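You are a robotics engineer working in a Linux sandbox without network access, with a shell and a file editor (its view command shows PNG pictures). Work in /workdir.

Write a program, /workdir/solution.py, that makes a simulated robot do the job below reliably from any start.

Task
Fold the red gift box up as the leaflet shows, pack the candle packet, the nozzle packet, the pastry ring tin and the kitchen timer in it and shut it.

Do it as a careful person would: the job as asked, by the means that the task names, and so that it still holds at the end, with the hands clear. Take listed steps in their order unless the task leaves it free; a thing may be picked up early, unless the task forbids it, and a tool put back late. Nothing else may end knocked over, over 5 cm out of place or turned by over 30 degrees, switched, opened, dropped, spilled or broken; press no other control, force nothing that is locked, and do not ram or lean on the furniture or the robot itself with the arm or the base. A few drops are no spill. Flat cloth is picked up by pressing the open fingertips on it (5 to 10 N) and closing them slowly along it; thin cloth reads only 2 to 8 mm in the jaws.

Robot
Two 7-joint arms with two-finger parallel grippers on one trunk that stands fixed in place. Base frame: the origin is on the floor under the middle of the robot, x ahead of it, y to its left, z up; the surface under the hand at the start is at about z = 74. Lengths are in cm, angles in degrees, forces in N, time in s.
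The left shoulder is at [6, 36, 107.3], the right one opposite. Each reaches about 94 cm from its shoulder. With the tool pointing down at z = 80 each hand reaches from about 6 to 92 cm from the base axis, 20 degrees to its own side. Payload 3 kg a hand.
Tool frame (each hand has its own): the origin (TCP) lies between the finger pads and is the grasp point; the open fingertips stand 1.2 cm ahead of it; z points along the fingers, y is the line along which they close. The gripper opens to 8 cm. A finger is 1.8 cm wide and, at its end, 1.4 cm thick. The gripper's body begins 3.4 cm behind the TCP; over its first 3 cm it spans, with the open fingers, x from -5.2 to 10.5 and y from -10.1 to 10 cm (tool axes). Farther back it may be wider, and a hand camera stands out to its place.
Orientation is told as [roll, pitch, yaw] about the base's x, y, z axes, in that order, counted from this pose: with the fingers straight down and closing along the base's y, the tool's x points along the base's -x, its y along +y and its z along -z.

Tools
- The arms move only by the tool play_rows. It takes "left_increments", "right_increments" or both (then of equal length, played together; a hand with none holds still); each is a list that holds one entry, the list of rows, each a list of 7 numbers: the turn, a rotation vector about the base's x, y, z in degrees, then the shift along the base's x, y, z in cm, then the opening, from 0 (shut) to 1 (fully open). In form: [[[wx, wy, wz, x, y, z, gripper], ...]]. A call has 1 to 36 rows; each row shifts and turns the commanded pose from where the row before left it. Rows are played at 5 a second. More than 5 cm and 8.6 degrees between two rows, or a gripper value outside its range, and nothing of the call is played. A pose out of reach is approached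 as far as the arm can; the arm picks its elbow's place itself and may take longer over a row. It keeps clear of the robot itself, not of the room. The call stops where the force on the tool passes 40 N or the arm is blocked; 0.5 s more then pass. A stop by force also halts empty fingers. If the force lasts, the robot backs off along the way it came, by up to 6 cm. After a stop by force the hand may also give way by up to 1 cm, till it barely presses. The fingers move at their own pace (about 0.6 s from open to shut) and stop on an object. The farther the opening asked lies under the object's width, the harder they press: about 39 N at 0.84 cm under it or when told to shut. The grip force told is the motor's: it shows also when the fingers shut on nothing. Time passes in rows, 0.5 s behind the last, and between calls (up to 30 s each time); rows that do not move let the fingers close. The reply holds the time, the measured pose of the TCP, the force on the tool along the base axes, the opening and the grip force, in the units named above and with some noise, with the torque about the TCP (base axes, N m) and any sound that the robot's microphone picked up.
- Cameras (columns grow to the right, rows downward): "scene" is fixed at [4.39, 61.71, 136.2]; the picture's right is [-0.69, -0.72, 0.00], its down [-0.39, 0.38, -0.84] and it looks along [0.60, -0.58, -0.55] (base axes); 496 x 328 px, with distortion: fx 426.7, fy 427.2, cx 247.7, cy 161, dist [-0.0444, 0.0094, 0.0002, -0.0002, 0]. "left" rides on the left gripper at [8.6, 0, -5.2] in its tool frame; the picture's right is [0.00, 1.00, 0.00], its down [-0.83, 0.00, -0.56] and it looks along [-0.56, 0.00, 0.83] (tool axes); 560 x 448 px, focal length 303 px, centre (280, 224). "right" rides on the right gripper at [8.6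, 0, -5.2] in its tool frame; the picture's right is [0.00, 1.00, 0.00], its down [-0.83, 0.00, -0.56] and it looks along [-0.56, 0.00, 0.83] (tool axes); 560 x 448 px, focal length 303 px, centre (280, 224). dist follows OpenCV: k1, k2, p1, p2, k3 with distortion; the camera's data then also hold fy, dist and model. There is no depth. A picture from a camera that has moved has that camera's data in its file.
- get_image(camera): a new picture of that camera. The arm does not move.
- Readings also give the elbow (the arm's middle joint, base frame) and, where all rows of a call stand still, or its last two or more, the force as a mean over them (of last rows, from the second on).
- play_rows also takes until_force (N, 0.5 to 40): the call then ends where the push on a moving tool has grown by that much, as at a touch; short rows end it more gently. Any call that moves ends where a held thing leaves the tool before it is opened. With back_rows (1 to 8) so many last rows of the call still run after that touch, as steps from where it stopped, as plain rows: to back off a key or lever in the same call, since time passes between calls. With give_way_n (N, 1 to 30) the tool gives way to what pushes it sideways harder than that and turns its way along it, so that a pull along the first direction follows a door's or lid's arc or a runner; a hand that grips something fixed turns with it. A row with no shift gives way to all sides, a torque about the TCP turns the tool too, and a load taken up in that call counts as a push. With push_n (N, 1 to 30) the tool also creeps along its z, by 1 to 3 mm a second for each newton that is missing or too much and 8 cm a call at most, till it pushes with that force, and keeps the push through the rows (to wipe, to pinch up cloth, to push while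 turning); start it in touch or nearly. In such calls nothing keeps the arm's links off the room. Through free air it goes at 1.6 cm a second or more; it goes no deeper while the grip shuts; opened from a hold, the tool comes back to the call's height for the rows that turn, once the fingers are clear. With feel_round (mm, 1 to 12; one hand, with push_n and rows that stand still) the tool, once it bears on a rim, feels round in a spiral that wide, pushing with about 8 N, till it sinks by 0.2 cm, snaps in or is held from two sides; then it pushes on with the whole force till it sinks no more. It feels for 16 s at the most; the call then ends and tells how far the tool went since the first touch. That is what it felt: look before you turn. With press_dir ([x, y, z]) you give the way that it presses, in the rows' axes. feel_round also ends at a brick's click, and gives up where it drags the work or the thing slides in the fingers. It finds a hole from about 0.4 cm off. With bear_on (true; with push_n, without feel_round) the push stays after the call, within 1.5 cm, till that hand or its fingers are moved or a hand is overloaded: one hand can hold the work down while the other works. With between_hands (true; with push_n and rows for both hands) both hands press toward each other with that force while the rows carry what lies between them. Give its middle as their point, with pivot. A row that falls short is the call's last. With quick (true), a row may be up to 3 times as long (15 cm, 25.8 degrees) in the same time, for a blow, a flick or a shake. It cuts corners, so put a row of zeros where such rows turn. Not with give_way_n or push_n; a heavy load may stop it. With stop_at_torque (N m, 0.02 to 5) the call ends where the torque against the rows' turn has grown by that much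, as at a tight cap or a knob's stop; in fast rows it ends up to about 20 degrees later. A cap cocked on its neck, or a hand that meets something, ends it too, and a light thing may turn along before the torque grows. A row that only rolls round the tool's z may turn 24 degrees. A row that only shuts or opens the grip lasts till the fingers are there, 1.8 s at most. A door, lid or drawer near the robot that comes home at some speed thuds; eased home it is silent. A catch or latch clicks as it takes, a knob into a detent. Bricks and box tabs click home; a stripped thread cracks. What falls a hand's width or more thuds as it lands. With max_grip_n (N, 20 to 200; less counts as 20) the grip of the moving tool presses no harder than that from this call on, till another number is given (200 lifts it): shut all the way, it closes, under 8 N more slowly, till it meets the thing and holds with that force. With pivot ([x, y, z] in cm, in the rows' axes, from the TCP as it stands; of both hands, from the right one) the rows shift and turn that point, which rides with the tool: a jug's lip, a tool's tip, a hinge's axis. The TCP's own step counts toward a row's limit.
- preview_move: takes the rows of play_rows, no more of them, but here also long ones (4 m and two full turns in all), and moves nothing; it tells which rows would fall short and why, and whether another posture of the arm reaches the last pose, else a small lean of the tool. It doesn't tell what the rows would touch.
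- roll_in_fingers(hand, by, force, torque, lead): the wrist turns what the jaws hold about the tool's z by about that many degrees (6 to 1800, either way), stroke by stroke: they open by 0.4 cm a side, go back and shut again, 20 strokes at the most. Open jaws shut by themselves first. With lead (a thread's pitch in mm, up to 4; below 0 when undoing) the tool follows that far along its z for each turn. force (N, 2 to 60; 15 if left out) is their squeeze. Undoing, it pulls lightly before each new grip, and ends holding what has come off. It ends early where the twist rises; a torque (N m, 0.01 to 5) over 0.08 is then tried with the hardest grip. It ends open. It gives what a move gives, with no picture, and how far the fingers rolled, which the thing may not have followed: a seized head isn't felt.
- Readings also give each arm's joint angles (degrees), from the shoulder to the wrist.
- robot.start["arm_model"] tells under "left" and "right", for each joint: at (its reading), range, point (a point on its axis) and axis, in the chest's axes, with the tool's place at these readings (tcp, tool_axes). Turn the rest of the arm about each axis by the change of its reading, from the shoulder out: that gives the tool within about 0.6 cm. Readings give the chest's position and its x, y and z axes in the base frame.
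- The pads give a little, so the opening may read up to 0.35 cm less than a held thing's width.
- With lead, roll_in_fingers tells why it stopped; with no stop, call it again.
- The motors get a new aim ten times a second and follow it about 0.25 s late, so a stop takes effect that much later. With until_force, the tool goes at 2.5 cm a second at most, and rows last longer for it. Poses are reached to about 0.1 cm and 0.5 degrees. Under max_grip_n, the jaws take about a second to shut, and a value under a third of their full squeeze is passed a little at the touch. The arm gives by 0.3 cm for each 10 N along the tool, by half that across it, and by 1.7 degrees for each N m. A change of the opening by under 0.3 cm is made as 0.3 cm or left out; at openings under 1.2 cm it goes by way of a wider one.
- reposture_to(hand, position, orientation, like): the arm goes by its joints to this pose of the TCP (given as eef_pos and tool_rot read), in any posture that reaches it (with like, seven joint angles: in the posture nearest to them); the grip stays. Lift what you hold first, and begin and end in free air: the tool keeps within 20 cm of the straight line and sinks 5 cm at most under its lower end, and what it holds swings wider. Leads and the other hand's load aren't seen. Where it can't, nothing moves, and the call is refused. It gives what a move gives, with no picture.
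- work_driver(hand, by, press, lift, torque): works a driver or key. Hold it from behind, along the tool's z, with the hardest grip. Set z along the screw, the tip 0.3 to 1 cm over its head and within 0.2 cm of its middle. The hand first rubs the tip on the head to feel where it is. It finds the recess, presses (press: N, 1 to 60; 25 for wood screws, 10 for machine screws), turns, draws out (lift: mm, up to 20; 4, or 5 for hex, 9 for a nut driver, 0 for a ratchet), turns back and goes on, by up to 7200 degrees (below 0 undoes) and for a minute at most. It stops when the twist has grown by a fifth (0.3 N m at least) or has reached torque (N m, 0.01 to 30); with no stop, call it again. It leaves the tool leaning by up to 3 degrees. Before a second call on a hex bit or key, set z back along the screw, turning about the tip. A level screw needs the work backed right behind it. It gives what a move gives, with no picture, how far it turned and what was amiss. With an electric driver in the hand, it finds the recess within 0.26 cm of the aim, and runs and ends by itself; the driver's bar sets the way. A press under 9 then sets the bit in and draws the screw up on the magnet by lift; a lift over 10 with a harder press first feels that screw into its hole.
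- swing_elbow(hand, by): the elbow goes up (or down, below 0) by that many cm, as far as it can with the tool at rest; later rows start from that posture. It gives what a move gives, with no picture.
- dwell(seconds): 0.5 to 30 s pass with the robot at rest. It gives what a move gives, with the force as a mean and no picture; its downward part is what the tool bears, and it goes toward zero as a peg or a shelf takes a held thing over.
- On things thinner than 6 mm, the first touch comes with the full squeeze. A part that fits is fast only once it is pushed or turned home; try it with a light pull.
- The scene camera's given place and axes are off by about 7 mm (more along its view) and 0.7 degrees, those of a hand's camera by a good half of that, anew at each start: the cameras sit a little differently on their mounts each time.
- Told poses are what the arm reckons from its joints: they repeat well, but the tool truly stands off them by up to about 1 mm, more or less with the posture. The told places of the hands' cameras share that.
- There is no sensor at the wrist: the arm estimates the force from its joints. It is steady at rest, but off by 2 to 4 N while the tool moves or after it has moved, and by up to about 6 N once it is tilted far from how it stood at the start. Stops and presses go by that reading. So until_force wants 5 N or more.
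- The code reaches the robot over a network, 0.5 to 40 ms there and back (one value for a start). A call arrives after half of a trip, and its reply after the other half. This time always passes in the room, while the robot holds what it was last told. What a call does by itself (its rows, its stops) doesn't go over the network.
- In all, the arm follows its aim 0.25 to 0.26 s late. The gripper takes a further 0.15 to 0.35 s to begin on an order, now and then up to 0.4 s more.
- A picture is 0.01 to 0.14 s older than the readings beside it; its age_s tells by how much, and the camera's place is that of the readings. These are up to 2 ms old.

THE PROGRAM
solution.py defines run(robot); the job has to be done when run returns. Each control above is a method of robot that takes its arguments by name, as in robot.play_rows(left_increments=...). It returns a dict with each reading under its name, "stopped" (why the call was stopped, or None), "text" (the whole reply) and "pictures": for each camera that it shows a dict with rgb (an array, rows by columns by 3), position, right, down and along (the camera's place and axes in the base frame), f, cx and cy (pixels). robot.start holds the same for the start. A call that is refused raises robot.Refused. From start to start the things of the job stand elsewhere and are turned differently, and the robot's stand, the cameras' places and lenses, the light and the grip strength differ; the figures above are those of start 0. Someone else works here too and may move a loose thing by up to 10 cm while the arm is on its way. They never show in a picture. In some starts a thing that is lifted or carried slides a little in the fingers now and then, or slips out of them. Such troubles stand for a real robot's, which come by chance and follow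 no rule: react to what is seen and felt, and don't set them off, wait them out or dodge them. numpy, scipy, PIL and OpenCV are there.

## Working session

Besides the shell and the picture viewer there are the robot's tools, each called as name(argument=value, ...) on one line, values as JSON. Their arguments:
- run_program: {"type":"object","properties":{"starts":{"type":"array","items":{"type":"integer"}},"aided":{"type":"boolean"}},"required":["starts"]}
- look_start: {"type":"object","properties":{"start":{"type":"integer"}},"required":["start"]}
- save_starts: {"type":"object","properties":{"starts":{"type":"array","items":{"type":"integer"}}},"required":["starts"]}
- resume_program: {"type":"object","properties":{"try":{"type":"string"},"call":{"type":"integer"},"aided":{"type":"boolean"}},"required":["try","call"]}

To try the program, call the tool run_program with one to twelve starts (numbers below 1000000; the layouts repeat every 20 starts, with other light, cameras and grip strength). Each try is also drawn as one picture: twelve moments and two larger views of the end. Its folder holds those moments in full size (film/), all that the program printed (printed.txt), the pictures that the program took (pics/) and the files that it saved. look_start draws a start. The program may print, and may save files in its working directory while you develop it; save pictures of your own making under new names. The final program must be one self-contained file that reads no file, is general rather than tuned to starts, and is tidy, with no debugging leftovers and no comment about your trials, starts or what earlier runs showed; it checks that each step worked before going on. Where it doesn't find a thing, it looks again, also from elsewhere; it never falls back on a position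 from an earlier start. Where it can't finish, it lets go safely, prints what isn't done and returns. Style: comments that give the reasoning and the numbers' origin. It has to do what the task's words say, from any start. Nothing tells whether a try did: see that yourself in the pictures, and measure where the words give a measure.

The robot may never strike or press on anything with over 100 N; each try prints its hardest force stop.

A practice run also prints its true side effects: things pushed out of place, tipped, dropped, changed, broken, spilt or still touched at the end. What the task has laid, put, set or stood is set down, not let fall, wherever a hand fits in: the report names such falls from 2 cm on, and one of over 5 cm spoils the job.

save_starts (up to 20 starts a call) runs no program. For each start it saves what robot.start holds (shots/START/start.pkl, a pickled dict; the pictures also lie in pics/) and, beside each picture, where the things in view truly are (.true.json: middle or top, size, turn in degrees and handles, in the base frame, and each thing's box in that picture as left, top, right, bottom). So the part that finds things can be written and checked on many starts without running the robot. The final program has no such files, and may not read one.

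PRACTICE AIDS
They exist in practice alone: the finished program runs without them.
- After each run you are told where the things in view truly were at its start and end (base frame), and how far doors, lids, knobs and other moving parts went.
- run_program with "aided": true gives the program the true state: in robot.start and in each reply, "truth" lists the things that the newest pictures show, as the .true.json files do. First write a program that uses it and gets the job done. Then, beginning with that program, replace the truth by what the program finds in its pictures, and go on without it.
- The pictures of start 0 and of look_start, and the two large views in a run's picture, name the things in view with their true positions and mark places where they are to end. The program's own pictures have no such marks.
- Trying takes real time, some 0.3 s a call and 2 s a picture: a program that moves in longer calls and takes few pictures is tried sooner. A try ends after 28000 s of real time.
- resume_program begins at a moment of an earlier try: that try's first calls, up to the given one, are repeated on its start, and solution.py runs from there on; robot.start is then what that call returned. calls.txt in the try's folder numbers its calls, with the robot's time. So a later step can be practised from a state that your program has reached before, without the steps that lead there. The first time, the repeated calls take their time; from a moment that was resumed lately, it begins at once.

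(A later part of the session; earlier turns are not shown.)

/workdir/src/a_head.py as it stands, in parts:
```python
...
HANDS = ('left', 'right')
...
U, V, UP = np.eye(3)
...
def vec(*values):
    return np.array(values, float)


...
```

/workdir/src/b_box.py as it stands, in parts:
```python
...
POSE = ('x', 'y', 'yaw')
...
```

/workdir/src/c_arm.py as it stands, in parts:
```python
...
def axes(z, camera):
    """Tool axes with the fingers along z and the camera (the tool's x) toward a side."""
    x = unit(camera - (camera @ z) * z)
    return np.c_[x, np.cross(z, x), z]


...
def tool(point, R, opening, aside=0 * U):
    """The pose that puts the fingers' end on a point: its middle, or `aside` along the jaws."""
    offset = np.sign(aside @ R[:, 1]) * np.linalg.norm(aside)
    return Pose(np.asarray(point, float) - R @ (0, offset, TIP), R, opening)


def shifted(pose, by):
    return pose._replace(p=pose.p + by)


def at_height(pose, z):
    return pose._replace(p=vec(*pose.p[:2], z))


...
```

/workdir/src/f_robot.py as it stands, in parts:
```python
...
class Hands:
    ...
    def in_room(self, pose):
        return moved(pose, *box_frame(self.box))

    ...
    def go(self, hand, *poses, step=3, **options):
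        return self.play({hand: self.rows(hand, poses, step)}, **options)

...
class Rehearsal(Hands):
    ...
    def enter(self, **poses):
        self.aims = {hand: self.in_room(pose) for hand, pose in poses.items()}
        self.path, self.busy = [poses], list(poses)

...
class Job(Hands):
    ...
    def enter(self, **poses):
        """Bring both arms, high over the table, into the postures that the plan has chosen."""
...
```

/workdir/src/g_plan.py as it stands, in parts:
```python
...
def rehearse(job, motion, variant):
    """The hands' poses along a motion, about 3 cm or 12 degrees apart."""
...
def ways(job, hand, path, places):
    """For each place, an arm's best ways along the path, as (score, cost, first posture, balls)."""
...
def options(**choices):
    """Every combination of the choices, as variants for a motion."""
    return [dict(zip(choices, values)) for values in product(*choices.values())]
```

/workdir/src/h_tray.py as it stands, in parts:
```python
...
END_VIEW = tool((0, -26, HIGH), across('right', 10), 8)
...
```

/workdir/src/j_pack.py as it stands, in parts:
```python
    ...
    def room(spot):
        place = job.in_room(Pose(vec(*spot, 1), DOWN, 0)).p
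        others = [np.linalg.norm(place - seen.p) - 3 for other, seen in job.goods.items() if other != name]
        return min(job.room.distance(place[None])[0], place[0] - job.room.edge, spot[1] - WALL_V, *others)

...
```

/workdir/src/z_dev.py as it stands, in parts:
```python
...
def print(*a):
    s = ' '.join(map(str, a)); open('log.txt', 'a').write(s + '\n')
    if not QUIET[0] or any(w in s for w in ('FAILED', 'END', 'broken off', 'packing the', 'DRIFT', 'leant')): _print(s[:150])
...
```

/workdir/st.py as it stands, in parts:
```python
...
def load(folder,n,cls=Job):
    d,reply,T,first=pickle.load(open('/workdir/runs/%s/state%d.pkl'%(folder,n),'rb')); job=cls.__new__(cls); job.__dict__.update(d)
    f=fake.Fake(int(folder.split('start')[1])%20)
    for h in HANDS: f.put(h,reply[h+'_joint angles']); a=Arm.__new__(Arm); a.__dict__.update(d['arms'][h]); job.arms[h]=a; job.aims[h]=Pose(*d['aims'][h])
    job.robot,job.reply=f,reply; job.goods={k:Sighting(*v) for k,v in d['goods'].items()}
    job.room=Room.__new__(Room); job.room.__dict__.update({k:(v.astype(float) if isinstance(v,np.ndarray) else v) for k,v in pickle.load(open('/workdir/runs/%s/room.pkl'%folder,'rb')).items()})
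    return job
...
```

run_program(starts=[0,3,11,17,2,14], aided=true)

```text
start 0: the program ran to its end; ended at 979 s after 564 calls; force stops 1, the hardest at 40 N; side effects: none; picture: runs/074_start0/film.png
truly, at the start (base frame, cm): red gift box middle [69.5, -14.2, 74.1], turned 180.0 degrees; candle packet middle [67.6, 27.9, 75.4], turned -132.0 degrees; red gift box inside top [69.5, -14.3, 74.3], turned 180.0 degrees; nozzle packet middle [53.0, 22.6, 75.4], turned -127.0 degrees; pastry ring tin middle [61.6, 32.9, 75.4], turned 140.0 degrees; kitchen timer middle [58.9, 17.6, 75.4], turned 140.0 degrees; red gift box right side middle [59.4, -14.1, 74.1], turned to -0.0 degrees (shut 90.0, open 0.0); red gift box front wall middle [69.5, -3.5, 74.1], turned to -0.0 degrees (shut 90.0, open 0.0); red gift box left side middle [79.6, -14.2, 74.1], turned to -0.0 degrees (shut 90.0, open 0.0); red gift box wall top middle [69.5, -0.7, 74.1], turned to -0.0 degrees (shut 90.0, open 0.0); red gift box back wall middle [69.5, -24.8, 74.1], turned to -0.0 degrees (shut 90.0, open 0.0); red gift box right front ear middle [59.4, -3.4, 74.1], turned to -0.0 degrees (shut 90.0, open 0.0); red gift box right back ear middle [59.4, -24.7, 74.1], turned to 0.0 degrees (shut 90.0, open 0.0); red gift box inner wall middle [69.5, 2.0, 74.1], turned to 0.0 degrees (shut 90.0, open 0.0); red gift box left front ear middle [79.6, -3.4, 74.1], turned to -0.0 degrees (shut 90.0, open 0.0); white goods tray middle [60.2, 25.0, 74.6], turned 140.0 degrees
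truly, at the end (base frame, cm): red gift box middle [60.0, -14.0, 74.1], turned 165.0 degrees; candle packet middle [67.6, 27.9, 75.4], turned -132.0 degrees; red gift box inside top [60.0, -14.2, 74.3], turned 165.0 degrees; nozzle packet middle [53.0, 22.6, 75.4], turned -127.0 degrees; pastry ring tin middle [61.6, 32.9, 75.4], turned 140.0 degrees; kitchen timer middle [63.1, -15.7, 75.4], turned 141.0 degrees; white goods tray middle [60.2, 25.0, 74.6], turned 140.0 degrees; red gift box wall top middle [62.0, -6.4, 79.1], turned to 83.2 degrees (shut 90.0, open 0.0); red gift box lid flap middle [53.6, -37.8, 87.9], turned to 52.2 degrees (shut 90.0, open 0.0); red gift box front wall middle [62.1, -6.1, 76.6], turned to 89.5 degrees (shut 90.0, open 0.0); red gift box inner wall middle [61.9, -6.8, 76.7], turned to 95.9 degrees (shut 90.0, open 0.0); red gift box right lid wing middle [48.5, -29.1, 83.2], turned to 91.0 degrees (shut 90.0, open 0.0)
truly, parts that move: red gift box right side turns from 90 (shut) to 0 (open) degrees: -0 at the start, -0 to 145.9 on the way, 89.6 at the end; red gift box front wall turns from 90 (shut) to 0 (open) degrees: -0 at the start, -0 to 90.5 on the way, 89.5 at the end; red gift box left side turns from 90 (shut) to 0 (open) degrees: -0 at the start, -0 to 146.3 on the way, 89 at the end; red gift box wall top turns from 90 (shut) to 0 (open) degrees: -0 at the start, -0.2 to 97.4 on the way, 83.2 at the end; red gift box back wall turns from 90 (shut) to 0 (open) degrees: -0 at the start, -0.1 to 90.1 on the way, 36.2 at the end; red gift box right front ear turns from 90 (shut) to 0 (open) degrees: -0 at the start, -21.8 to 135.9 on the way, 89.6 at the end; red gift box right back ear turns from 90 (shut) to 0 (open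) degrees: 0 at the start, -22.1 to 147.7 on the way, 85.2 at the end; red gift box inner wall turns from 90 (shut) to 0 (open) degrees: 0 at the start, 0 to 108 on the way, 95.9 at the end
close_front broken off: stopped in row 6 (left hand): the force on the tool passed its limit at 40 N (the readings are from after the stop); the comma
FAILED the kitchen timer is not to be found

start 3: the program ran to its end; ended at 153 s after 96 calls; force stops 0; side effects: none; picture: runs/074_start3/film.png
truly, at the start (base frame, cm): red gift box middle [58.9, -26.4, 74.1], turned 152.0 degrees; candle packet middle [69.2, 0.8, 75.4], turned 179.0 degrees; red gift box inside top [58.8, -26.6, 74.3], turned 152.0 degrees; nozzle packet middle [55.6, 8.3, 75.4], turned -176.0 degrees; pastry ring tin middle [69.1, 8.6, 75.4], turned 91.0 degrees; kitchen timer middle [55.7, 0.5, 75.4], turned 91.0 degrees; red gift box left side middle [67.8, -31.2, 74.1], turned to -0.0 degrees (shut 90.0, open 0.0); red gift box back wall middle [53.9, -35.8, 74.1], turned to -0.0 degrees (shut 90.0, open 0.0); red gift box left back ear middle [62.9, -40.5, 74.1], turned to 0.0 degrees (shut 90.0, open 0.0); red gift box right side middle [50.0, -21.7, 74.1], turned to -0.0 degrees (shut 90.0, open 0.0); red gift box front wall middle [63.9, -17.0, 74.1], turned to -0.0 degrees (shut 90.0, open 0.0); red gift box right back ear middle [45.0, -31.0, 74.1], turned to 0.0 degrees (shut 90.0, open 0.0); red gift box left front ear middle [72.8, -21.6, 74.1], turned to -0.0 degrees (shut 90.0, open 0.0); red gift box wall top middle [65.2, -14.6, 74.1], turned to -0.0 degrees (shut 90.0, open 0.0); red gift box right front ear middle [55.0, -12.2, 74.1], turned to -0.0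 degrees (shut 90.0, open 0.0); red gift box inner wall middle [66.5, -12.1, 74.1], turned to 0.0 degrees (shut 90.0, open 0.0)
truly, at the end (base frame, cm): red gift box middle [58.0, -38.1, 74.2], turned 165.0 degrees; candle packet middle [69.2, 0.8, 75.4], turned 179.0 degrees; red gift box inside top [58.0, -38.2, 74.3], turned 165.0 degrees; nozzle packet middle [55.6, 8.3, 75.4], turned -176.0 degrees; pastry ring tin middle [69.1, 8.6, 75.4], turned 91.0 degrees; kitchen timer middle [55.7, 0.5, 75.4], turned 91.0 degrees; red gift box right front ear middle [52.7, -25.6, 76.5], turned to 0.0 degrees (shut 90.0, open 0.0); red gift box right side middle [49.9, -36.0, 76.5], turned to 73.6 degrees (shut 90.0, open 0.0); red gift box right back ear middle [47.3, -46.2, 76.5], turned to 0.0 degrees (shut 90.0, open 0.0)
truly, parts that move: red gift box left side turns from 90 (shut) to 0 (open) degrees: -0 at the start, -0 to -0 on the way, 0 at the end; red gift box back wall turns from 90 (shut) to 0 (open) degrees: -0 at the start, -0 to -0 on the way, -0 at the end; red gift box left back ear turns from 90 (shut) to 0 (open) degrees: 0 at the start, 0 to 0.1 on the way, 0.1 at the end; red gift box right side turns from 90 (shut) to 0 (open) degrees: -0 at the start, -0 to 127.3 on the way, 73.6 at the end; red gift box front wall turns from 90 (shut) to 0 (open) degrees: -0 at the start, -0 to -0 on the way, 0 at the end; red gift box right back ear turns from 90 (shut) to 0 (open) degrees: 0 at the start, 0 to 0 on the way, 0 at the end; red gift box left front ear turns from 90 (shut) to 0 (open) degrees: -0 at the start, -0 to -0 on the way, 0 at the end; red gift box wall top turns from 90 (shut) to 0 (open) degrees: -0 at the start, -0.1 to -0 on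 the way, -0.1 at the end
stand_side broken off: the arms cannot reach for watch
FAILED the arms cannot reach for watch

start 11: the program ran to its end; ended at 1797 s after 1217 calls; force stops 1, the hardest at 41 N; side effects: none; picture: runs/074_start11/film.png
truly, at the start (base frame, cm): red gift box middle [55.1, -35.5, 74.1], turned -169.0 degrees; candle packet middle [45.0, -3.0, 75.4], turned 68.0 degrees; red gift box inside top [55.2, -35.7, 74.3], turned -169.0 degrees; nozzle packet middle [56.9, 7.0, 75.4], turned 73.0 degrees; pastry ring tin middle [52.3, -5.7, 75.4], turned -20.0 degrees; kitchen timer middle [49.6, 9.7, 75.4], turned -20.0 degrees; white goods tray middle [50.9, 2.2, 74.6], turned -20.0 degrees; red gift box right side middle [45.2, -37.3, 74.1], turned to -0.0 degrees (shut 90.0, open 0.0); red gift box back wall middle [57.1, -45.9, 74.1], turned to -0.0 degrees (shut 90.0, open 0.0); red gift box front wall middle [53.2, -25.0, 74.1], turned to -0.0 degrees (shut 90.0, open 0.0); red gift box right back ear middle [47.1, -47.7, 74.1], turned to 0.0 degrees (shut 90.0, open 0.0); red gift box left side middle [65.1, -33.6, 74.1], turned to -0.0 degrees (shut 90.0, open 0.0); red gift box right front ear middle [43.2, -26.8, 74.1], turned to -0.0 degrees (shut 90.0, open 0.0); red gift box wall top middle [52.7, -22.3, 74.1], turned to -0.0 degrees (shut 90.0, open 0.0); red gift box left back ear middle [67.0, -44.0, 74.1], turned to 0.0 degrees (shut 90.0, open 0.0); red gift box inner wall middle [52.2, -19.6, 74.1], turned to 0.0 degrees (shut 90.0, open 0.0)
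truly, at the end (base frame, cm): red gift box middle [56.1, -33.9, 74.1], turned 165.0 degrees; candle packet middle [45.0, -3.0, 75.4], turned 68.0 degrees; red gift box inside top [56.0, -34.1, 74.3], turned 165.0 degrees; nozzle packet middle [61.0, -15.6, 75.0], turned 75.0 degrees; pastry ring tin middle [52.3, -5.7, 75.4], turned -20.0 degrees; kitchen timer middle [49.6, 9.7, 75.4], turned -20.0 degrees; red gift box lid flap middle [49.7, -57.8, 87.9], turned to 51.4 degrees (shut 90.0, open 0.0); red gift box right lid wing middle [44.6, -49.0, 83.2], turned to 90.5 degrees (shut 90.0, open 0.0); red gift box wall top middle [58.1, -26.3, 79.1], turned to 79.8 degrees (shut 90.0, open 0.0); red gift box front wall middle [58.2, -26.0, 76.6], turned to 89.5 degrees (shut 90.0, open 0.0); red gift box inner wall middle [58.0, -26.7, 76.7], turned to 99.3 degrees (shut 90.0, open 0.0); white goods tray middle [50.9, 2.2, 74.6], turned -20.0 degrees; red gift box lid middle [51.3, -51.7, 81.5], turned to -0.4 degrees (shut 90.0, open 0.0); red gift box leaflet middle [82.3, -19.5, 87.3], turned -84.0 degrees; red gift box right side middle [48.7, -31.9, 76.6], turned to 89.8 degrees (shut 90.0, open 0.0); red gift box left lid wing middle [58.4, -52.7, 83.2], turned to 92.2 degrees (shut 90.0, open 0.0)
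truly, parts that move: red gift box right side turns from 90 (shut) to 0 (open) degrees: -0 at the start, -0 to 145.5 on the way, 89.8 at the end; red gift box back wall turns from 90 (shut) to 0 (open) degrees: -0 at the start, -0.4 to 90.5 on the way, 36 at the end; red gift box front wall turns from 90 (shut) to 0 (open) degrees: -0 at the start, -0 to 90.9 on the way, 89.5 at the end; red gift box right back ear turns from 90 (shut) to 0 (open) degrees: 0 at the start, -21 to 144.6 on the way, 85.4 at the end; red gift box left side turns from 90 (shut) to 0 (open) degrees: -0 at the start, -0 to 147.2 on the way, 88.9 at the end; red gift box right front ear turns from 90 (shut) to 0 (open) degrees: -0 at the start, -20.6 to 133.3 on the way, 89.6 at the end; red gift box wall top turns from 90 (shut) to 0 (open) degrees: -0 at the start, -0.2 to 97.1 on the way, 79.8 at the end; red gift box left back ear turns from 90 (shut) to 0 (open) degrees: 0 at the start, -25.6 to 140.1 on the way, 84.1 at the end
close_front broken off: stopped in row 1 (left hand): the held thing left the tool; the commanded pose is now the measured one
close_front broken off: stopped in row 5 (left hand): the force on the tool passed its limit at 41 N (the readings are from after the stop); the comma
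packing the pastry ring tin: the arms cannot reach for carry
packing the candle packet: the arms cannot reach for carry
packing the pastry ring tin: the arms cannot reach for carry
packing the candle packet: the arms cannot reach for carry
packing the pastry ring tin: the arms cannot reach for carry
packing the nozzle packet: the arms cannot reach for carry
packing the nozzle packet: the arms cannot reach for carry
packing the nozzle packet: the arms cannot reach for carry
packing the nozzle packet: the arms cannot reach for carry
packing the candle packet: the arms cannot reach for carry
packing the pastry ring tin: the arms cannot reach for carry
packing the nozzle packet: the arms cannot reach for carry
packing the candle packet: the arms cannot reach for carry
packing the pastry ring tin: the arms cannot reach for carry
packing the kitchen timer: the arms cannot reach for carry
packing the nozzle packet: the arms cannot reach for carry
packing the candle packet: the arms cannot reach for carry
packing the pastry ring tin: the arms cannot reach for carry
packing the kitchen timer: the arms cannot reach for carry
packing the nozzle packet: the arms cannot reach for carry
packing the candle packet: the arms cannot reach for carry
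packing the pastry ring tin: the arms cannot reach for carry
packing the kitchen timer: the arms cannot reach for carry
packing the nozzle packet: the arms cannot reach for carry
FAILED could not pack the nozzle packet

start 17: the program ran to its end; ended at 1783 s after 1224 calls; force stops 0; side effects: none; picture: runs/074_start17/film.png
truly, at the start (base frame, cm): red gift box middle [52.0, -30.2, 74.1], turned 166.0 degrees; candle packet middle [50.9, 6.9, 75.4], turned -2.0 degrees; red gift box inside top [52.0, -30.4, 74.3], turned 166.0 degrees; nozzle packet middle [64.4, -0.9, 75.4], turned 3.0 degrees; pastry ring tin middle [50.9, -0.9, 75.4], turned -90.0 degrees; kitchen timer middle [64.4, 6.9, 75.4], turned -90.0 degrees; red gift box back wall middle [49.4, -40.5, 74.1], turned to -0.0 degrees (shut 90.0, open 0.0); red gift box left back ear middle [59.1, -43.0, 74.1], turned to 0.0 degrees (shut 90.0, open 0.0); red gift box left side middle [61.8, -32.7, 74.1], turned to -0.0 degrees (shut 90.0, open 0.0); white goods tray middle [57.9, 3.1, 74.6], turned -90.0 degrees; red gift box right back ear middle [39.6, -37.9, 74.1], turned to 0.0 degrees (shut 90.0, open 0.0); red gift box right side middle [42.2, -27.7, 74.1], turned to -0.0 degrees (shut 90.0, open 0.0); red gift box lid middle [46.8, -50.3, 74.1], turned to -0.0 degrees (shut 90.0, open 0.0); red gift box left lid wing middle [55.6, -52.9, 74.1], turned to 0.0 degrees (shut 90.0, open 0.0); red gift box front wall middle [54.7, -19.9, 74.1], turned to -0.0 degrees (shut 90.0, open 0.0); red gift box left front ear middle [64.5, -22.3, 74.1], turned to -0.0 degrees (shut 90.0, open 0.0)
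truly, at the end (base frame, cm): red gift box middle [54.9, -34.1, 74.1], turned 165.0 degrees; candle packet middle [50.9, 6.9, 75.4], turned -2.0 degrees; red gift box inside top [54.9, -34.2, 74.3], turned 165.0 degrees; nozzle packet middle [60.4, -13.9, 75.0], turned 74.0 degrees; pastry ring tin middle [50.9, -0.9, 75.4], turned -90.0 degrees; kitchen timer middle [64.4, 6.9, 75.4], turned -90.0 degrees; red gift box lid flap middle [48.5, -57.8, 88.0], turned to 51.4 degrees (shut 90.0, open 0.0); red gift box right lid wing middle [43.5, -49.1, 83.3], turned to 91.6 degrees (shut 90.0, open 0.0); red gift box wall top middle [57.0, -26.5, 79.1], turned to 84.8 degrees (shut 90.0, open 0.0); red gift box lid middle [50.1, -51.8, 81.5], turned to -0.8 degrees (shut 90.0, open 0.0); white goods tray middle [57.9, 3.1, 74.6], turned -90.0 degrees; red gift box front wall middle [57.1, -26.2, 76.6], turned to 89.4 degrees (shut 90.0, open 0.0); red gift box inner wall middle [56.9, -26.9, 76.7], turned to 94.4 degrees (shut 90.0, open 0.0); red gift box left lid wing middle [57.3, -52.8, 83.3], turned to 90.5 degrees (shut 90.0, open 0.0); red gift box right side middle [47.5, -32.1, 76.6], turned to 89.8 degrees (shut 90.0, open 0.0); red gift box right back ear middle [48.1, -40.6, 76.6], turned to 85.5 degrees (shut 90.0, open 0.0)
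truly, parts that move: red gift box back wall turns from 90 (shut) to 0 (open) degrees: -0 at the start, -0.1 to 90.4 on the way, 36.5 at the end; red gift box left back ear turns from 90 (shut) to 0 (open) degrees: 0 at the start, -16.5 to 142.3 on the way, 84.4 at the end; red gift box left side turns from 90 (shut) to 0 (open) degrees: -0 at the start, -0 to 143.7 on the way, 89 at the end; red gift box right back ear turns from 90 (shut) to 0 (open) degrees: 0 at the start, -25.6 to 146 on the way, 85.5 at the end; red gift box right side turns from 90 (shut) to 0 (open) degrees: -0 at the start, -0 to 147.2 on the way, 89.8 at the end; red gift box lid turns from 90 (shut) to 0 (open) degrees: -0 at the start, -3.9 to 1.7 on the way, -0.8 at the end; red gift box left lid wing turns from 90 (shut) to 0 (open) degrees: 0 at the start, 0 to 154.9 on the way, 90.5 at the end; red gift box front wall turns from 90 (shut) to 0 (open) degrees: -0 at the start, -0 to 91 on the way, 89.4 at the end
packing the pastry ring tin: the arms cannot reach for carry
packing the nozzle packet: the arms cannot reach for carry
packing the nozzle packet: the arms cannot reach for carry
packing the pastry ring tin: the arms cannot reach for carry
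packing the nozzle packet: the arms cannot reach for carry
packing the pastry ring tin: the arms cannot reach for carry
packing the nozzle packet: the arms cannot reach for carry
packing the pastry ring tin: the arms cannot reach for carry
packing the nozzle packet: the arms cannot reach for carry
packing the candle packet: the arms cannot reach for carry
packing the kitchen timer: the arms cannot reach for carry
packing the pastry ring tin: the arms cannot reach for carry
packing the nozzle packet: the arms cannot reach for carry
packing the candle packet: the arms cannot reach for carry
packing the kitchen timer: the arms cannot reach for carry
packing the pastry ring tin: the arms cannot reach for carry
packing the nozzle packet: the arms cannot reach for carry
packing the kitchen timer: the arms cannot reach for carry
packing the candle packet: the arms cannot reach for carry
packing the pastry ring tin: the arms cannot reach for carry
packing the nozzle packet: the arms cannot reach for carry
FAILED could not pack the nozzle packet

start 2: the program ran to its end; ended at 1202 s after 678 calls; force stops 0; side effects: none; picture: runs/074_start2/film.png
truly, at the start (base frame, cm): red gift box middle [60.6, -11.2, 74.1], turned 165.0 degrees; candle packet middle [59.9, 25.1, 75.4], turned -13.0 degrees; red gift box inside top [60.6, -11.4, 74.3], turned 165.0 degrees; nozzle packet middle [71.7, 14.8, 75.4], turned -8.0 degrees; pastry ring tin middle [58.4, 17.4, 75.4], turned -101.0 degrees; kitchen timer middle [73.2, 22.5, 75.4], turned -101.0 degrees; red gift box right back ear middle [48.2, -18.9, 74.1], turned to 0.0 degrees (shut 90.0, open 0.0); red gift box right side middle [50.9, -8.6, 74.1], turned to -0.0 degrees (shut 90.0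, open 0.0); red gift box back wall middle [57.9, -21.5, 74.1], turned to -0.0 degrees (shut 90.0, open 0.0); red gift box right lid wing middle [46.5, -29.2, 74.1], turned to 0.0 degrees (shut 90.0, open 0.0); red gift box lid middle [55.3, -31.3, 74.1], turned to 0.0 degrees (shut 90.0, open 0.0); red gift box right front ear middle [53.6, 1.7, 74.1], turned to -0.0 degrees (shut 90.0, open 0.0); red gift box left back ear middle [67.7, -24.0, 74.1], turned to 0.0 degrees (shut 90.0, open 0.0); red gift box front wall middle [63.4, -1.0, 74.1], turned to -0.0 degrees (shut 90.0, open 0.0); red gift box left side middle [70.4, -13.8, 74.1], turned to -0.0 degrees (shut 90.0, open 0.0); red gift box left lid wing middle [64.0, -33.9, 74.1], turned to 0.0 degrees (shut 90.0, open 0.0)
truly, at the end (base frame, cm): red gift box wall top middle [60.3, -10.2, 79.1], turned to 83.2 degrees (shut 90.0, open 0.0); red gift box front wall middle [60.3, -9.8, 76.6], turned to 89.5 degrees (shut 90.0, open 0.0); red gift box lid flap middle [60.0, -11.0, 76.9], turned to 86.6 degrees (shut 90.0, open 0.0); red gift box inner wall middle [60.2, -10.5, 76.7], turned to 95.9 degrees (shut 90.0, open 0.0); red gift box lid middle [58.0, -18.4, 79.0], turned to 93.1 degrees (shut 90.0, open 0.0); red gift box right back ear middle [51.4, -24.1, 76.6], turned to 89.4 degrees (shut 90.0, open 0.0); red gift box right lid wing middle [51.2, -16.3, 77.1], turned to 91.5 degrees (shut 90.0, open 0.0); red gift box right side middle [50.8, -15.8, 76.6], turned to 89.8 degrees (shut 90.0, open 0.0); red gift box left lid wing middle [65.0, -20.0, 77.1], turned to 90.6 degrees (shut 90.0, open 0.0); red gift box left side middle [65.6, -19.7, 76.6], turned to 89.3 degrees (shut 90.0, open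 0.0); red gift box back wall middle [56.1, -25.7, 76.6], turned to 87.5 degrees (shut 90.0, open 0.0); red gift box leaflet middle [85.8, -20.0, 87.3], turned -98.0 degrees; white goods tray middle [66.1, 20.0, 74.6], turned -101.0 degrees
truly, parts that move: red gift box right back ear turns from 90 (shut) to 0 (open) degrees: 0 at the start, -22.6 to 144.8 on the way, 89.4 at the end; red gift box right side turns from 90 (shut) to 0 (open) degrees: -0 at the start, -0 to 146.1 on the way, 89.8 at the end; red gift box back wall turns from 90 (shut) to 0 (open) degrees: -0 at the start, -0.3 to 90.5 on the way, 87.5 at the end; red gift box right lid wing turns from 90 (shut) to 0 (open) degrees: 0 at the start, 0 to 157.7 on the way, 91.5 at the end; red gift box lid turns from 90 (shut) to 0 (open) degrees: 0 at the start, -2 to 93.1 on the way, 93.1 at the end; red gift box right front ear turns from 90 (shut) to 0 (open) degrees: -0 at the start, -8.1 to 137.5 on the way, 89.6 at the end; red gift box left back ear turns from 90 (shut) to 0 (open) degrees: 0 at the start, -17.5 to 140.5 on the way, 89.5 at the end; red gift box front wall turns from 90 (shut) to 0 (open) degrees: -0 at the start, -0 to 91.7 on the way, 89.5 at the end
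== #678 END keep 0.56 clicks 2

start 14: the program ran to its end; ended at 1638 s after 1142 calls; force stops 0; side effects: none; picture: runs/074_start14/film.png
truly, at the start (base frame, cm): red gift box middle [49.8, -23.8, 74.1], turned -158.0 degrees; candle packet middle [56.8, 3.4, 75.4], turned 169.0 degrees; red gift box inside top [49.8, -24.0, 74.3], turned -158.0 degrees; nozzle packet middle [44.7, 13.3, 75.4], turned 174.0 degrees; pastry ring tin middle [58.0, 11.1, 75.4], turned 81.0 degrees; kitchen timer middle [43.4, 5.6, 75.4], turned 81.0 degrees; red gift box left back ear middle [63.1, -29.8, 74.1], turned to 0.0 degrees (shut 90.0, open 0.0); red gift box back wall middle [53.8, -33.7, 74.1], turned to -0.0 degrees (shut 90.0, open 0.0); red gift box left lid wing middle [66.1, -39.9, 74.1], turned to 0.0 degrees (shut 90.0, open 0.0); red gift box lid middle [57.6, -43.0, 74.1], turned to 0.0 degrees (shut 90.0, open 0.0); red gift box left side middle [59.1, -20.0, 74.1], turned to -0.0 degrees (shut 90.0, open 0.0); red gift box leaflet middle [81.0, -18.8, 87.3], turned -79.0 degrees; white goods tray middle [50.5, 8.3, 74.6], turned 81.0 degrees; red gift box right back ear middle [44.4, -37.4, 74.1], turned to 0.0 degrees (shut 90.0, open 0.0); red gift box right lid wing middle [49.3, -46.7, 74.1], turned to 0.0 degrees (shut 90.0, open 0.0); red gift box right side middle [40.4, -27.6, 74.1], turned to -0.0 degrees (shut 90.0, open 0.0)
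truly, at the end (base frame, cm): red gift box middle [56.1, -30.1, 74.1], turned 165.0 degrees; candle packet middle [56.8, 3.4, 75.4], turned 169.0 degrees; red gift box inside top [56.1, -30.3, 74.3], turned 165.0 degrees; nozzle packet middle [57.2, -10.7, 75.0], turned -105.0 degrees; pastry ring tin middle [58.0, 11.1, 75.4], turned 81.0 degrees; kitchen timer middle [43.4, 5.6, 75.4], turned 81.0 degrees; red gift box lid flap middle [49.8, -54.1, 87.8], turned to 51.4 degrees (shut 90.0, open 0.0); red gift box wall top middle [58.2, -22.5, 79.1], turned to 85.1 degrees (shut 90.0, open 0.0); red gift box front wall middle [58.3, -22.2, 76.6], turned to 89.4 degrees (shut 90.0, open 0.0); red gift box inner wall middle [58.1, -22.9, 76.7], turned to 94.1 degrees (shut 90.0, open 0.0); red gift box right lid wing middle [44.7, -45.3, 83.1], turned to 90.9 degrees (shut 90.0, open 0.0); red gift box leaflet middle [81.0, -18.8, 87.3], turned -79.0 degrees; red gift box right side middle [48.7, -28.1, 76.6], turned to 89.8 degrees (shut 90.0, open 0.0); red gift box lid middle [51.4, -47.9, 81.4], turned to -0.9 degrees (shut 90.0, open 0.0); red gift box left side middle [63.6, -32.1, 76.6], turned to 89.0 degrees (shut 90.0, open 0.0); white goods tray middle [50.4, 8.3, 74.6], turned 81.0 degrees
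truly, parts that move: red gift box left back ear turns from 90 (shut) to 0 (open) degrees: 0 at the start, -24 to 142.2 on the way, 84.3 at the end; red gift box back wall turns from 90 (shut) to 0 (open) degrees: -0 at the start, -0 to 90.1 on the way, 35.8 at the end; red gift box left lid wing turns from 90 (shut) to 0 (open) degrees: 0 at the start, 0 to 155.7 on the way, 90.8 at the end; red gift box lid turns from 90 (shut) to 0 (open) degrees: 0 at the start, -3.7 to 1.5 on the way, -0.9 at the end; red gift box left side turns from 90 (shut) to 0 (open) degrees: -0 at the start, -0 to 146.7 on the way, 89 at the end; red gift box right back ear turns from 90 (shut) to 0 (open) degrees: 0 at the start, -20.5 to 143.4 on the way, 85.4 at the end; red gift box right lid wing turns from 90 (shut) to 0 (open) degrees: 0 at the start, -1 to 155.6 on the way, 90.9 at the end; red gift box right side turns from 90 (shut) to 0 (open) degrees: -0 at the start, -0 to 145.4 on the way, 89.8 at the end
packing the candle packet: the arms cannot reach for carry
packing the kitchen timer: the arms cannot reach for carry
packing the candle packet: the arms cannot reach for carry
packing the kitchen timer: the arms cannot reach for carry
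packing the candle packet: the arms cannot reach for carry
packing the kitchen timer: the arms cannot reach for carry
packing the nozzle packet: the arms cannot reach for carry
packing the nozzle packet: the arms cannot reach for carry
packing the nozzle packet: the arms cannot reach for carry
packing the nozzle packet: the arms cannot reach for carry
packing the nozzle packet: the arms cannot reach for carry
packing the kitchen timer: the arms cannot reach for carry
packing the pastry ring tin: the arms cannot reach for carry
packing the nozzle packet: the arms cannot reach for carry
packing the kitchen timer: the arms cannot reach for carry
packing the pastry ring tin: the arms cannot reach for carry
packing the nozzle packet: the arms cannot reach for carry
packing the kitchen timer: the arms cannot reach for carry
packing the pastry ring tin: the arms cannot reach for carry
packing the nozzle packet: the arms cannot reach for carry
FAILED could not pack the nozzle packet
```

```bash
cd /workdir
for s in 0 11 17; do echo "== $s"; awk '/close_front  score/{c++} c>=1' runs/074_start$s/log.txt | awk '/back wall/{exit} 1' | grep -E "in=(10|9)|stopped|heard" | sed 's/ R(.*//; s/\[.*\]//; s/FS=.. //' | cut -c1-110; done
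```

```text
== 0
    #260 fr=84 to=34 in=10  L(4.79 7.55 8.18|-4 2 -1)
    #267 fr=90 to=72 in=108  L(5.00 7.88 1.55|-2 -0 0)
    #268 fr=90 to=72 in=108  L(5.07 7.87 1.55|-3 0 0)
    #269 fr=89 to=86 in=93  L(5.00 7.95 0.69|-3 -0 -3)
   #269 heard: click, click | stopped in row 6 (left hand): the force on the tool passed its limit at 40 N (th
close_front broken off: stopped in row 6 (left hand): the force on the tool passed its limit at 40 N (the read
== 11
    #262 fr=91 to=58 in=10  L(4.87 5.51 6.37|1 -0 3)
    #264 fr=86 to=80 in=9  L(4.86 7.70 5.60|-0 -0 1)
   #267 stopped in row 1 (left hand): the held thing left the tool; the commanded pose is now the measured one
close_front broken off: stopped in row 1 (left hand): the held thing left the tool; the commanded pose is now 
    #293 fr=66 to=16 in=95  L(4.78 7.50 4.85|1 -1 -0)
    #294 fr=72 to=18 in=103  L(4.78 7.36 3.93|-1 2 19)
    #295 fr=75 to=20 in=103  L(4.74 7.20 3.71|-0 1 0)
   #295 stopped in row 5 (left hand): the force on the tool passed its limit at 41 N (the readings are from af
close_front broken off: stopped in row 5 (left hand): the force on the tool passed its limit at 41 N (the read
    #324 fr=90 to=72 in=108  L(4.92 7.91 1.34|0 -0 1)
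    #325 fr=90 to=71 in=109  L(4.98 7.87 1.34|-0 0 2)
    #326 fr=90 to=70 in=109  L(4.92 7.97 0.84|1 2 10)
    #327 fr=90 to=70 in=108  L(4.91 7.98 0.84|-1 -0 1)
    #328 fr=89 to=69 in=103  L(4.91 7.62 1.13|0 -1 -1)
    #329 fr=90 to=73 in=107  L(4.81 7.94 1.27|0 -1 2)
    #330 fr=90 to=83 in=96  L(5.02 7.89 0.69|1 -1 10)
   #330 heard: click, click
  #340 inspect q0.97 err  fr=85.6/89.4 to=88.6/90.3 in=90.0/88.8 NS=88.9/89.3 FS=89.1/89.3 NFE=90.0/89.6 FFE=8
== 17
    #286  fr=90 to=76 in=104  L(-4.86 7.89 1.48|1 -0 2)
    #287  fr=90 to=75 in=105  L(-4.93 7.95 1.49|1 1 2)
    #288  fr=90 to=86 in=93  L(-4.86 8.04 0.62|2 1 6)
   #288 heard: click, click
    #289  fr=90 to=90 in=90  L(-4.89 8.01 0.58|1 1 2)
    #290  fr=89 to=90 in=90  L(-4.93 8.10 1.26|1 1 -1)
    #291  fr=89 to=90 in=90  L(-4.93 8.10 1.27|1 1 -1)
  #299 inspect q0.99 err  fr=88.8/89.4 to=88.5/89.6 in=90.0/89.6 NS=89.0/89.2 FS=89.1/79.9 NFE=89.6/89.6 FFE=8
```

```bash
cd /workdir && for s in 0 3 11 17 2 14; do echo "== $s: $(grep -E "^#.*(lift_side|stand_side|fold_ears|lift_front|close_front|roll_tray|twist_tab|stand_wings|shut_lid|slide_box)  score" runs/074_start$s/log.txt | awk '{print substr($3,1,7)}' | tr '\n' ' ')"; done; grep -v "^    #" runs/074_start3/log.txt | cut -c1-130 | tail -9; awk '/pack the goods/{c++} c>=1' runs/074_start0/log.txt | cut -c1-150 | head -30
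```

```text
== 0: lift_si stand_s stand_s slide_b lift_si stand_s fold_ea fold_ea lift_fr close_f roll_tr twist_t slide_b twist_t twist_t stand_w roll_tr slide_b 
== 3: lift_si stand_s slide_b 
== 11: lift_si stand_s stand_s slide_b lift_si stand_s fold_ea fold_ea lift_fr close_f close_f close_f roll_tr slide_b twist_t slide_b twist_t twist_t slide_b stand_w roll_tr slide_b 
== 17: lift_si stand_s stand_s lift_si slide_b stand_s fold_ea slide_b fold_ea lift_fr close_f roll_tr twist_t slide_b twist_t twist_t slide_b stand_w roll_tr slide_b 
== 2: lift_si stand_s stand_s slide_b lift_si stand_s fold_ea fold_ea slide_b lift_fr close_f roll_tr twist_t twist_t twist_t stand_w roll_tr slide_b shut_li 
== 14: lift_si stand_s stand_s lift_si stand_s fold_ea fold_ea lift_fr close_f roll_tr twist_t slide_b twist_t twist_t slide_b stand_w roll_tr slide_b 
  #73 inspect q0.98 err [-0.03  0.08 -0.48] NS=73.5/73.6 NFE=-0.3/0.0 NBE=-1.1/0.0
#73 t114 stand_side PLACE score 4.0 [ 58. -38. -15.] peak=153.98 side=near lean=22 worker=right 
#73 t114 slide_box  score 4.0 [ 59.  -26.5 -28.5] lean=0 camera=1 hand=right 
#87 t144 watch_from_above  score 4.0 [ 58. -38. -15.] {} 
  #93 make_room q0.95 err [0.21 0.1  0.26] fr=-2.4/0.0 to=1.1/-0.1 in=4.4/0.1 ba=-0.9/-0.0 li=1.3/0.0 fl=-0.1/0.0 NS=75.3/73.6 FS=
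stand_side broken off: the arms cannot reach for watch
#93 t152 watch_from_above  score 4.0 [ 58.2 -38.  -14.7] {} 
  #96 attempt q0.98 err [0.35 0.04 0.06] fr=-5.7/0.0 to=4.6/-0.1 in=6.1/0.1 ba=-1.3/-0.0 li=1.8/0.0 fl=0.5/0.0 NS=74.4/73.6 FS=-4.
FAILED the arms cannot reach for watch
== #473 pack the goods
#473 t851 shut_lid PLACE score 4.0 [ 60. -14. -15.] lean=10 
#473 t851 slide_box  score 4.0 [ 57.  -10.3  -0.1] lean=0 camera=1 hand=right 
  #493 inspect q0.94 err [-0.06 -0.04 -0.17] to=89.1/83.2 in=90.0/95.9
  #502 locate kitche miss 0.02 err [-0.   -0.07  0.  ] yaw 0 tilt 0/0 at [-9.27 30.19  1.4 ]
#502 t908 carry  score 4.0 [ 59.9 -14.  -15.2] name=kitchen timer camera=-1 (5.55, np.True_)
  #522 locate kitche NONE
  #532 locate kitche NONE
  #542 locate kitche NONE
  #554 locate kitche NONE
FAILED the kitchen timer is not to be found
```

```bash
cd /workdir && cat src/e_world.py | sed -n 1,100p; python - <<'E'
import pickle,cv2,numpy as np
G=pickle.load(open('runs/074_start0/goods.pkl','rb'))
g=[x for x in G if x['n']==522][0]
ims=[cv2.imdecode(v[0]['rgb'],1)[...,::-1] for v in g['views']]
cv2.imwrite('/tmp/t.png',np.hstack(ims)); print(g['truth'])
E
```

```text
Good = namedtuple('Good', 'hue length width band')
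# Hue in degrees, size in cm, and the heights between which the colour makes the outline: the tin's
# body is grey under its lid, and the timer is widest at its waist.
GOODS = {'candle packet': Good(218, 6.6, 4.2, (0, 2.1)), 'nozzle packet': Good(337, 6.2, 4.4, (0, 2.1)),
         'pastry ring tin': Good(130, 5.3, 5.3, (1.3, 2)), 'kitchen timer': Good(46, 5.55, 5.55, (1.1, 1.5))}
THICK = 2.1                                 # all four are as high as this, to a millimetre
FLOOR = 0.35                                # the tray's floor and the box's lie this high
LYING = FLOOR + THICK / 2                   # the height of a good's middle there
Sighting = namedtuple('Sighting', 'p R miss')       # a good's middle, its axes, the fit's miss in cm
COMPASS = np.c_[cos(np.arange(0, 360, 15)), sin(np.arange(0, 360, 15))]


def is_round(name):
    return GOODS[name].length == GOODS[name].width


def corners(name, p, R, band=(0, THICK)):
    """A good's outline at two heights above its underside, the upper one first."""
    good = GOODS[name]
    shape = COMPASS if is_round(name) else np.array([(1, 1), (-1, 1), (-1, -1), (1, -1)])
    outline = shape * (good.length / 2, good.width / 2)
    return np.vstack([np.c_[outline, np.full(len(shape), z - THICK / 2)] for z in band[::-1]]) @ R.T + p


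def patches(view, name):
    """For each patch of the good's colour and about its size: its place and its extent in pixels."""
    hue, saturation, value = cv2.cvtColor(view.rgb, cv2.COLOR_RGB2HSV).transpose(2, 0, 1)
    # The higher saturation parts a good from a tinted table; the lower one takes in a lamp's glare.
    for least in (0.3, 0.12):
        mask = ((np.abs(wrap(hue - GOODS[name].hue)) < 13) & (saturation > least) & (value > 30)).astype(np.uint8)
        mask = cv2.morphologyEx(cv2.medianBlur(mask, 3), cv2.MORPH_CLOSE, np.ones((5, 5), np.uint8))
        for contour in cv2.findContours(mask, cv2.RETR_EXTERNAL, cv2.CHAIN_APPROX_NONE)[0]:
            pixels = contour[:, 0].astype(float)
            middle = view.on_plane(pixels.mean(0), TABLE + LYING)
            scale = ((middle - view.place) @ view.axes[:, 2]) / view.focus
            whole = pixels.min() > 0 and np.all(pixels.max(0) < np.subtract(mask.shape[::-1], 1))
            if whole and 2.5 < np.ptp(pixels, axis=0).max() * scale < 12 and cv2.contourArea(contour) * scale ** 2 > 3:
                yield middle, (pixels @ COMPASS.T).max(0) + 0.5


def fit_good(name, outlines, middle, tilts=((),)):
    """The pose that fits the good to its patch's extent in each view: level, or from these tilts on.

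    The unknowns are x, y, yaw, the patch's bleed in pixels, the rise over the floor and two tilts.
    """
    def pose(x):
        x = np.r_[x, 0, 0]
        return (vec(x[0], x[1], TABLE + LYING + x[4]),
                turn(UP, x[2]) @ turn(U, x[5]) @ turn(V, x[6]))

    def misses(x):
        p, R = pose(x)
        points = corners(name, p, R, GOODS[name].band)
        sunk = min(corners(name, p, R)[:, 2].min() - TABLE + 0.1, 0)        # nothing lies below the table top
        return np.concatenate([((view.project(points) @ COMPASS.T).max(0) + x[3] - extent)
                               * ((p - view.place) @ view.axes[:, 2]) / view.focus for view, extent in outlines]
                              + [(0.1 * x[3], (0.1 if len(outlines) > 1 else 5) * x[4], 3 * sunk)])

    yaws = (0, 90) if is_round(name) else (0, 45, 90, 135)
    best = min((least_squares(misses, (*middle[:2], yaw, 0, 0, *tilt), x_scale='jac', max_nfev=25)
                for yaw, tilt in product(yaws, tilts)), key=lambda fit: fit.cost)
    return Sighting(*pose(best.x), np.sqrt(np.mean(best.fun ** 2)))


def find_good(views, name, may_tilt=False):
    """The good, as the patches of its colour that are most like it show it; None if there are none."""
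    choices = [([(view, extent) for view, (_, extent) in zip(views, choice)], choice[0][0])
               for choice in product(*(patches(view, name) for view in views))
               if np.ptp([middle for middle, _ in choice], axis=0).max() < 5]
    if not choices:
        return None
    seen, choice = min(((fit_good(name, *choice), choice) for choice in choices), key=lambda fit: fit[0].miss)
    # A level good fits to about 0.04 cm.  After a slip it may lean on something or stand on edge.
    if may_tilt:
        tilted = fit_good(name, *choice, tilts=((30, 0), (-30, 0), (0, 30), (0, -30), (80, 0), (-80, 0), (0, 80)))
        if tilted.miss < min(0.65 * seen.miss, seen.miss - 0.025):
            seen = tilted
    # Heights are only good to half a centimetre, so a low good is taken to lie on the floor.
    if seen.p[2] < TABLE + LYING + 0.5 and seen.R[2, 2] > cos(6):
        seen = seen._replace(p=vec(*seen.p[:2], TABLE + LYING))
    return seen if seen.miss < 0.9 else None


class Room:
    """The table's front edge, and a map in 1 cm cells of the things that stand on the table."""
    X, Y = np.arange(15.0, 110), np.arange(-80.0, 60)

    def __init__(self, views, box, goods):
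        cells = np.dstack([*np.meshgrid(self.X, self.Y, indexing='ij'), np.full((self.X.size, self.Y.size), TABLE)])
        changes, seen, bare = [], [], []
        for view in views:
            pixels = view.project(cells)
            off_blank = distance_transform_edt(view.silhouette(panel_frames(box)) == 0)
            # Bare table is the smooth area round the blank.  The faintest outline of a thing, the
            # leaflet's, changes the brightness by 6 % a pixel, the grain by under 1 %.
            colour = np.log(cv2.GaussianBlur(view.rgb, (0, 0), 1.3) + 1)
            smooth = np.hypot(*np.gradient(colour, axis=(0, 1))).max(2) < 0.025
            areas = cv2.connectedComponents((smooth & ~view.hidden).astype(np.uint8), connectivity=4)[1]
{'name': 'kitchen timer', 'centre': [63.1, -15.7, 75.4], 'size': [5.5, 5.5, 2.1], 'yaw': 141.0, 'tilt': 0, 'foot_top_z': [74.3, 76.4], 'n': 522}
```

View /tmp/t.png

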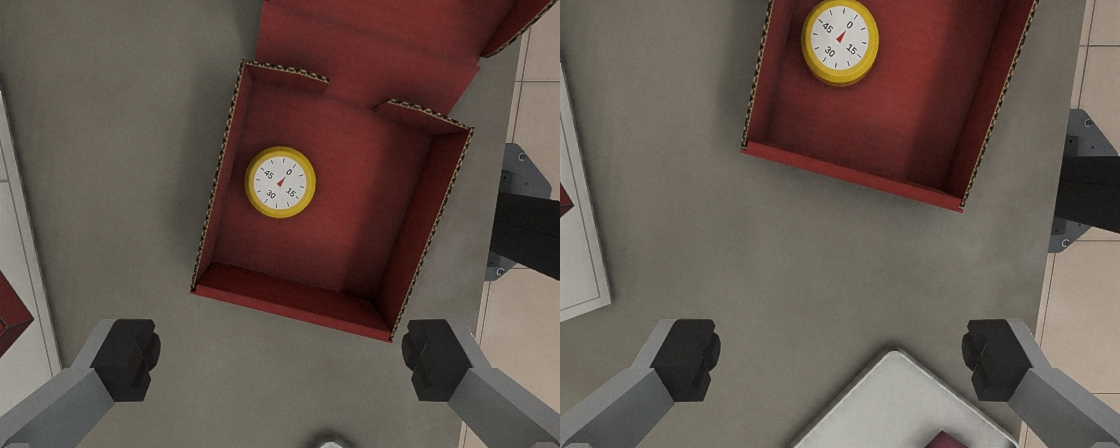

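```bash
cd /workdir && cat > /tmp/w.py <<'E'
exec(open('/workdir/st.py').read())
job=load('074_start3',93)
print(vec(*[job.box[k] for k in POSE]))
path=rehearse(job,watch,dict(right=END_VIEW))
for h in HANDS:
    w=ways(job,h,path,[job.box])[0]; print(h,job.in_room(path[0][h]).p,[(round(x[0],1),x[2].round()) for x in w[:2]])
places=[dict(job.box,x=x,y=y,yaw=yaw) for yaw in (-30,0,30,60) for x in (45,55,65,75) for y in (-42,-34,-26,-18,-10)]
def table(motion,variants,hand):
    s=np.max([[max([x[0] for x in w]+[0]) for w in ways(job,hand,rehearse(job,motion,v),places)] for v in variants],0)
    print(s.reshape(4,20).round().astype(int))
job.room.clearance=lambda b:9
print('left'); table(watch,[dict(right=END_VIEW)],'left')
print('right'); table(watch,[dict(right=END_VIEW),dict(right=shifted(END_VIEW,8*V))],'right')
def berths(job,camera):
    poses=[tool((u,v,1.2),axes(-UP,camera*U),6) for u,v in ((3.3,-1),(-3.3,-1),(-3.3,2.5),(3.3,2.5))]
    job.enter(left=at_height(poses[0],16)); job.go('left',*poses)
print('berths'); table(berths,options(camera=(-1,1)),'left')
E
PYTHONPATH=. python /tmp/w.py; sed -n 100,144p src/e_world.py
```

```text
            areas = cv2.connectedComponents((smooth & ~view.hidden).astype(np.uint8), connectivity=4)[1]
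            around = np.bincount(areas[(off_blank > 4) & (off_blank < 9)], minlength=areas.max() + 1)
            table = (around > 0.1 * around.sum())[areas] & (areas > 0) | (off_blank < 5)
            bare.append(view.sample(table.astype(np.float32), pixels) > 0.5)
            seen.append(view.sample(view.hidden.astype(np.float32), pixels) == 0)
            colour = view.sample(np.where((off_blank < 5)[..., None], np.nan, colour), pixels)
            changes.append(np.abs(colour[2:] - colour[:-2]).sum(2))
        # The robot stands square to the table: the edge is the last row, short of the blank's middle,
        # along three quarters of which the colour changes by more than the table's own mottling.
        rows = [(x, np.percentile(row[row > 0], 25)) for x, row in zip(self.X[1:], np.hstack(changes))
                if x < box['x'] - 8 and np.sum(row > 0) > 40]
        self.edge = max((x for x, change in rows if change > 0.1), default=box['x'] - 10)
        # A cell is taken where no camera sees bare table; an unseen cell is like the nearest seen one.
        bare = np.any(bare, 0) | (cells[..., 0] < self.edge + 2)
        taken = binary_opening(np.any(seen, 0) & ~bare, np.ones((3, 3)))
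        taken = distance_transform_edt(~taken) < distance_transform_edt(~bare)
        # The tray reaches 16 cm from the goods' middle and stands 2.5 cm high with them.  All else is
        # taken to rise like the leaflet, which leans back by 33 degrees and is 27 cm high.
        on_tray = np.linalg.norm(cells - np.mean(goods, 0), axis=2) < 18
        self.heights = taken * np.where(on_tray, 2.5, np.minimum(1 + 1.6 * distance_transform_edt(taken), 27))
        self.mind(0)

    def mind(self, height):
        """Keep clear of the things that are higher than this."""
        heights = np.where(self.heights > height, self.heights, 0)
        self.distances = distance_transform_edt(np.arange(45) >= heights[..., None])

    def distance(self, points):
        """From the nearest thing; the map errs by about 1 cm on the safe side."""
        cells = np.moveaxis(points - (self.X[0], self.Y[0], TABLE), -1, 0)
        return map_coordinates(self.distances, cells, order=1, mode='nearest')

    def clearance(self, balls):
        """Of an arm's balls from the things, and from the unknown room beyond 90 cm to either side."""
        return (np.minimum(self.distance(balls[..., :3]), 90 - np.abs(balls[..., 1])) - balls[..., 3]).min()

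    def leeway(self, box):
        """Least distance of the box, with its lid laid flat, from the things on the table."""
        frames = panel_frames(dict(box, back=0, lid=0))
        return self.distance(np.vstack([RIMS[name][0][::3] @ R.T + t for name, (R, t) in frames.items()])).min()

    def bears(self, box):
        """Whether the box stands on the table as far as the root of its lid, where hands press."""
        R, t = box_frame(box)
        return min((R @ (u, v, 0) + t)[0] for u in (-SIDE_U, SIDE_U) for v in (WALL_V, -19)) > self.edgeTraceback (most recent call last):
  File "/tmp/w.py", line 1, in <module>
    exec(open('/workdir/st.py').read())
    ~~~~^^^^^^^^^^^^^^^^^^^^^^^^^^^^^^^
  File "<string>", line 2, in <module>
  File "/workdir/fake.py", line 2, in <module>
    import numpy as np, sys, tools
  File "/workdir/tools.py", line 1, in <module>
    import json,pickle,numpy as np,cv2
ModuleNotFoundError: No module named 'cv2'
```

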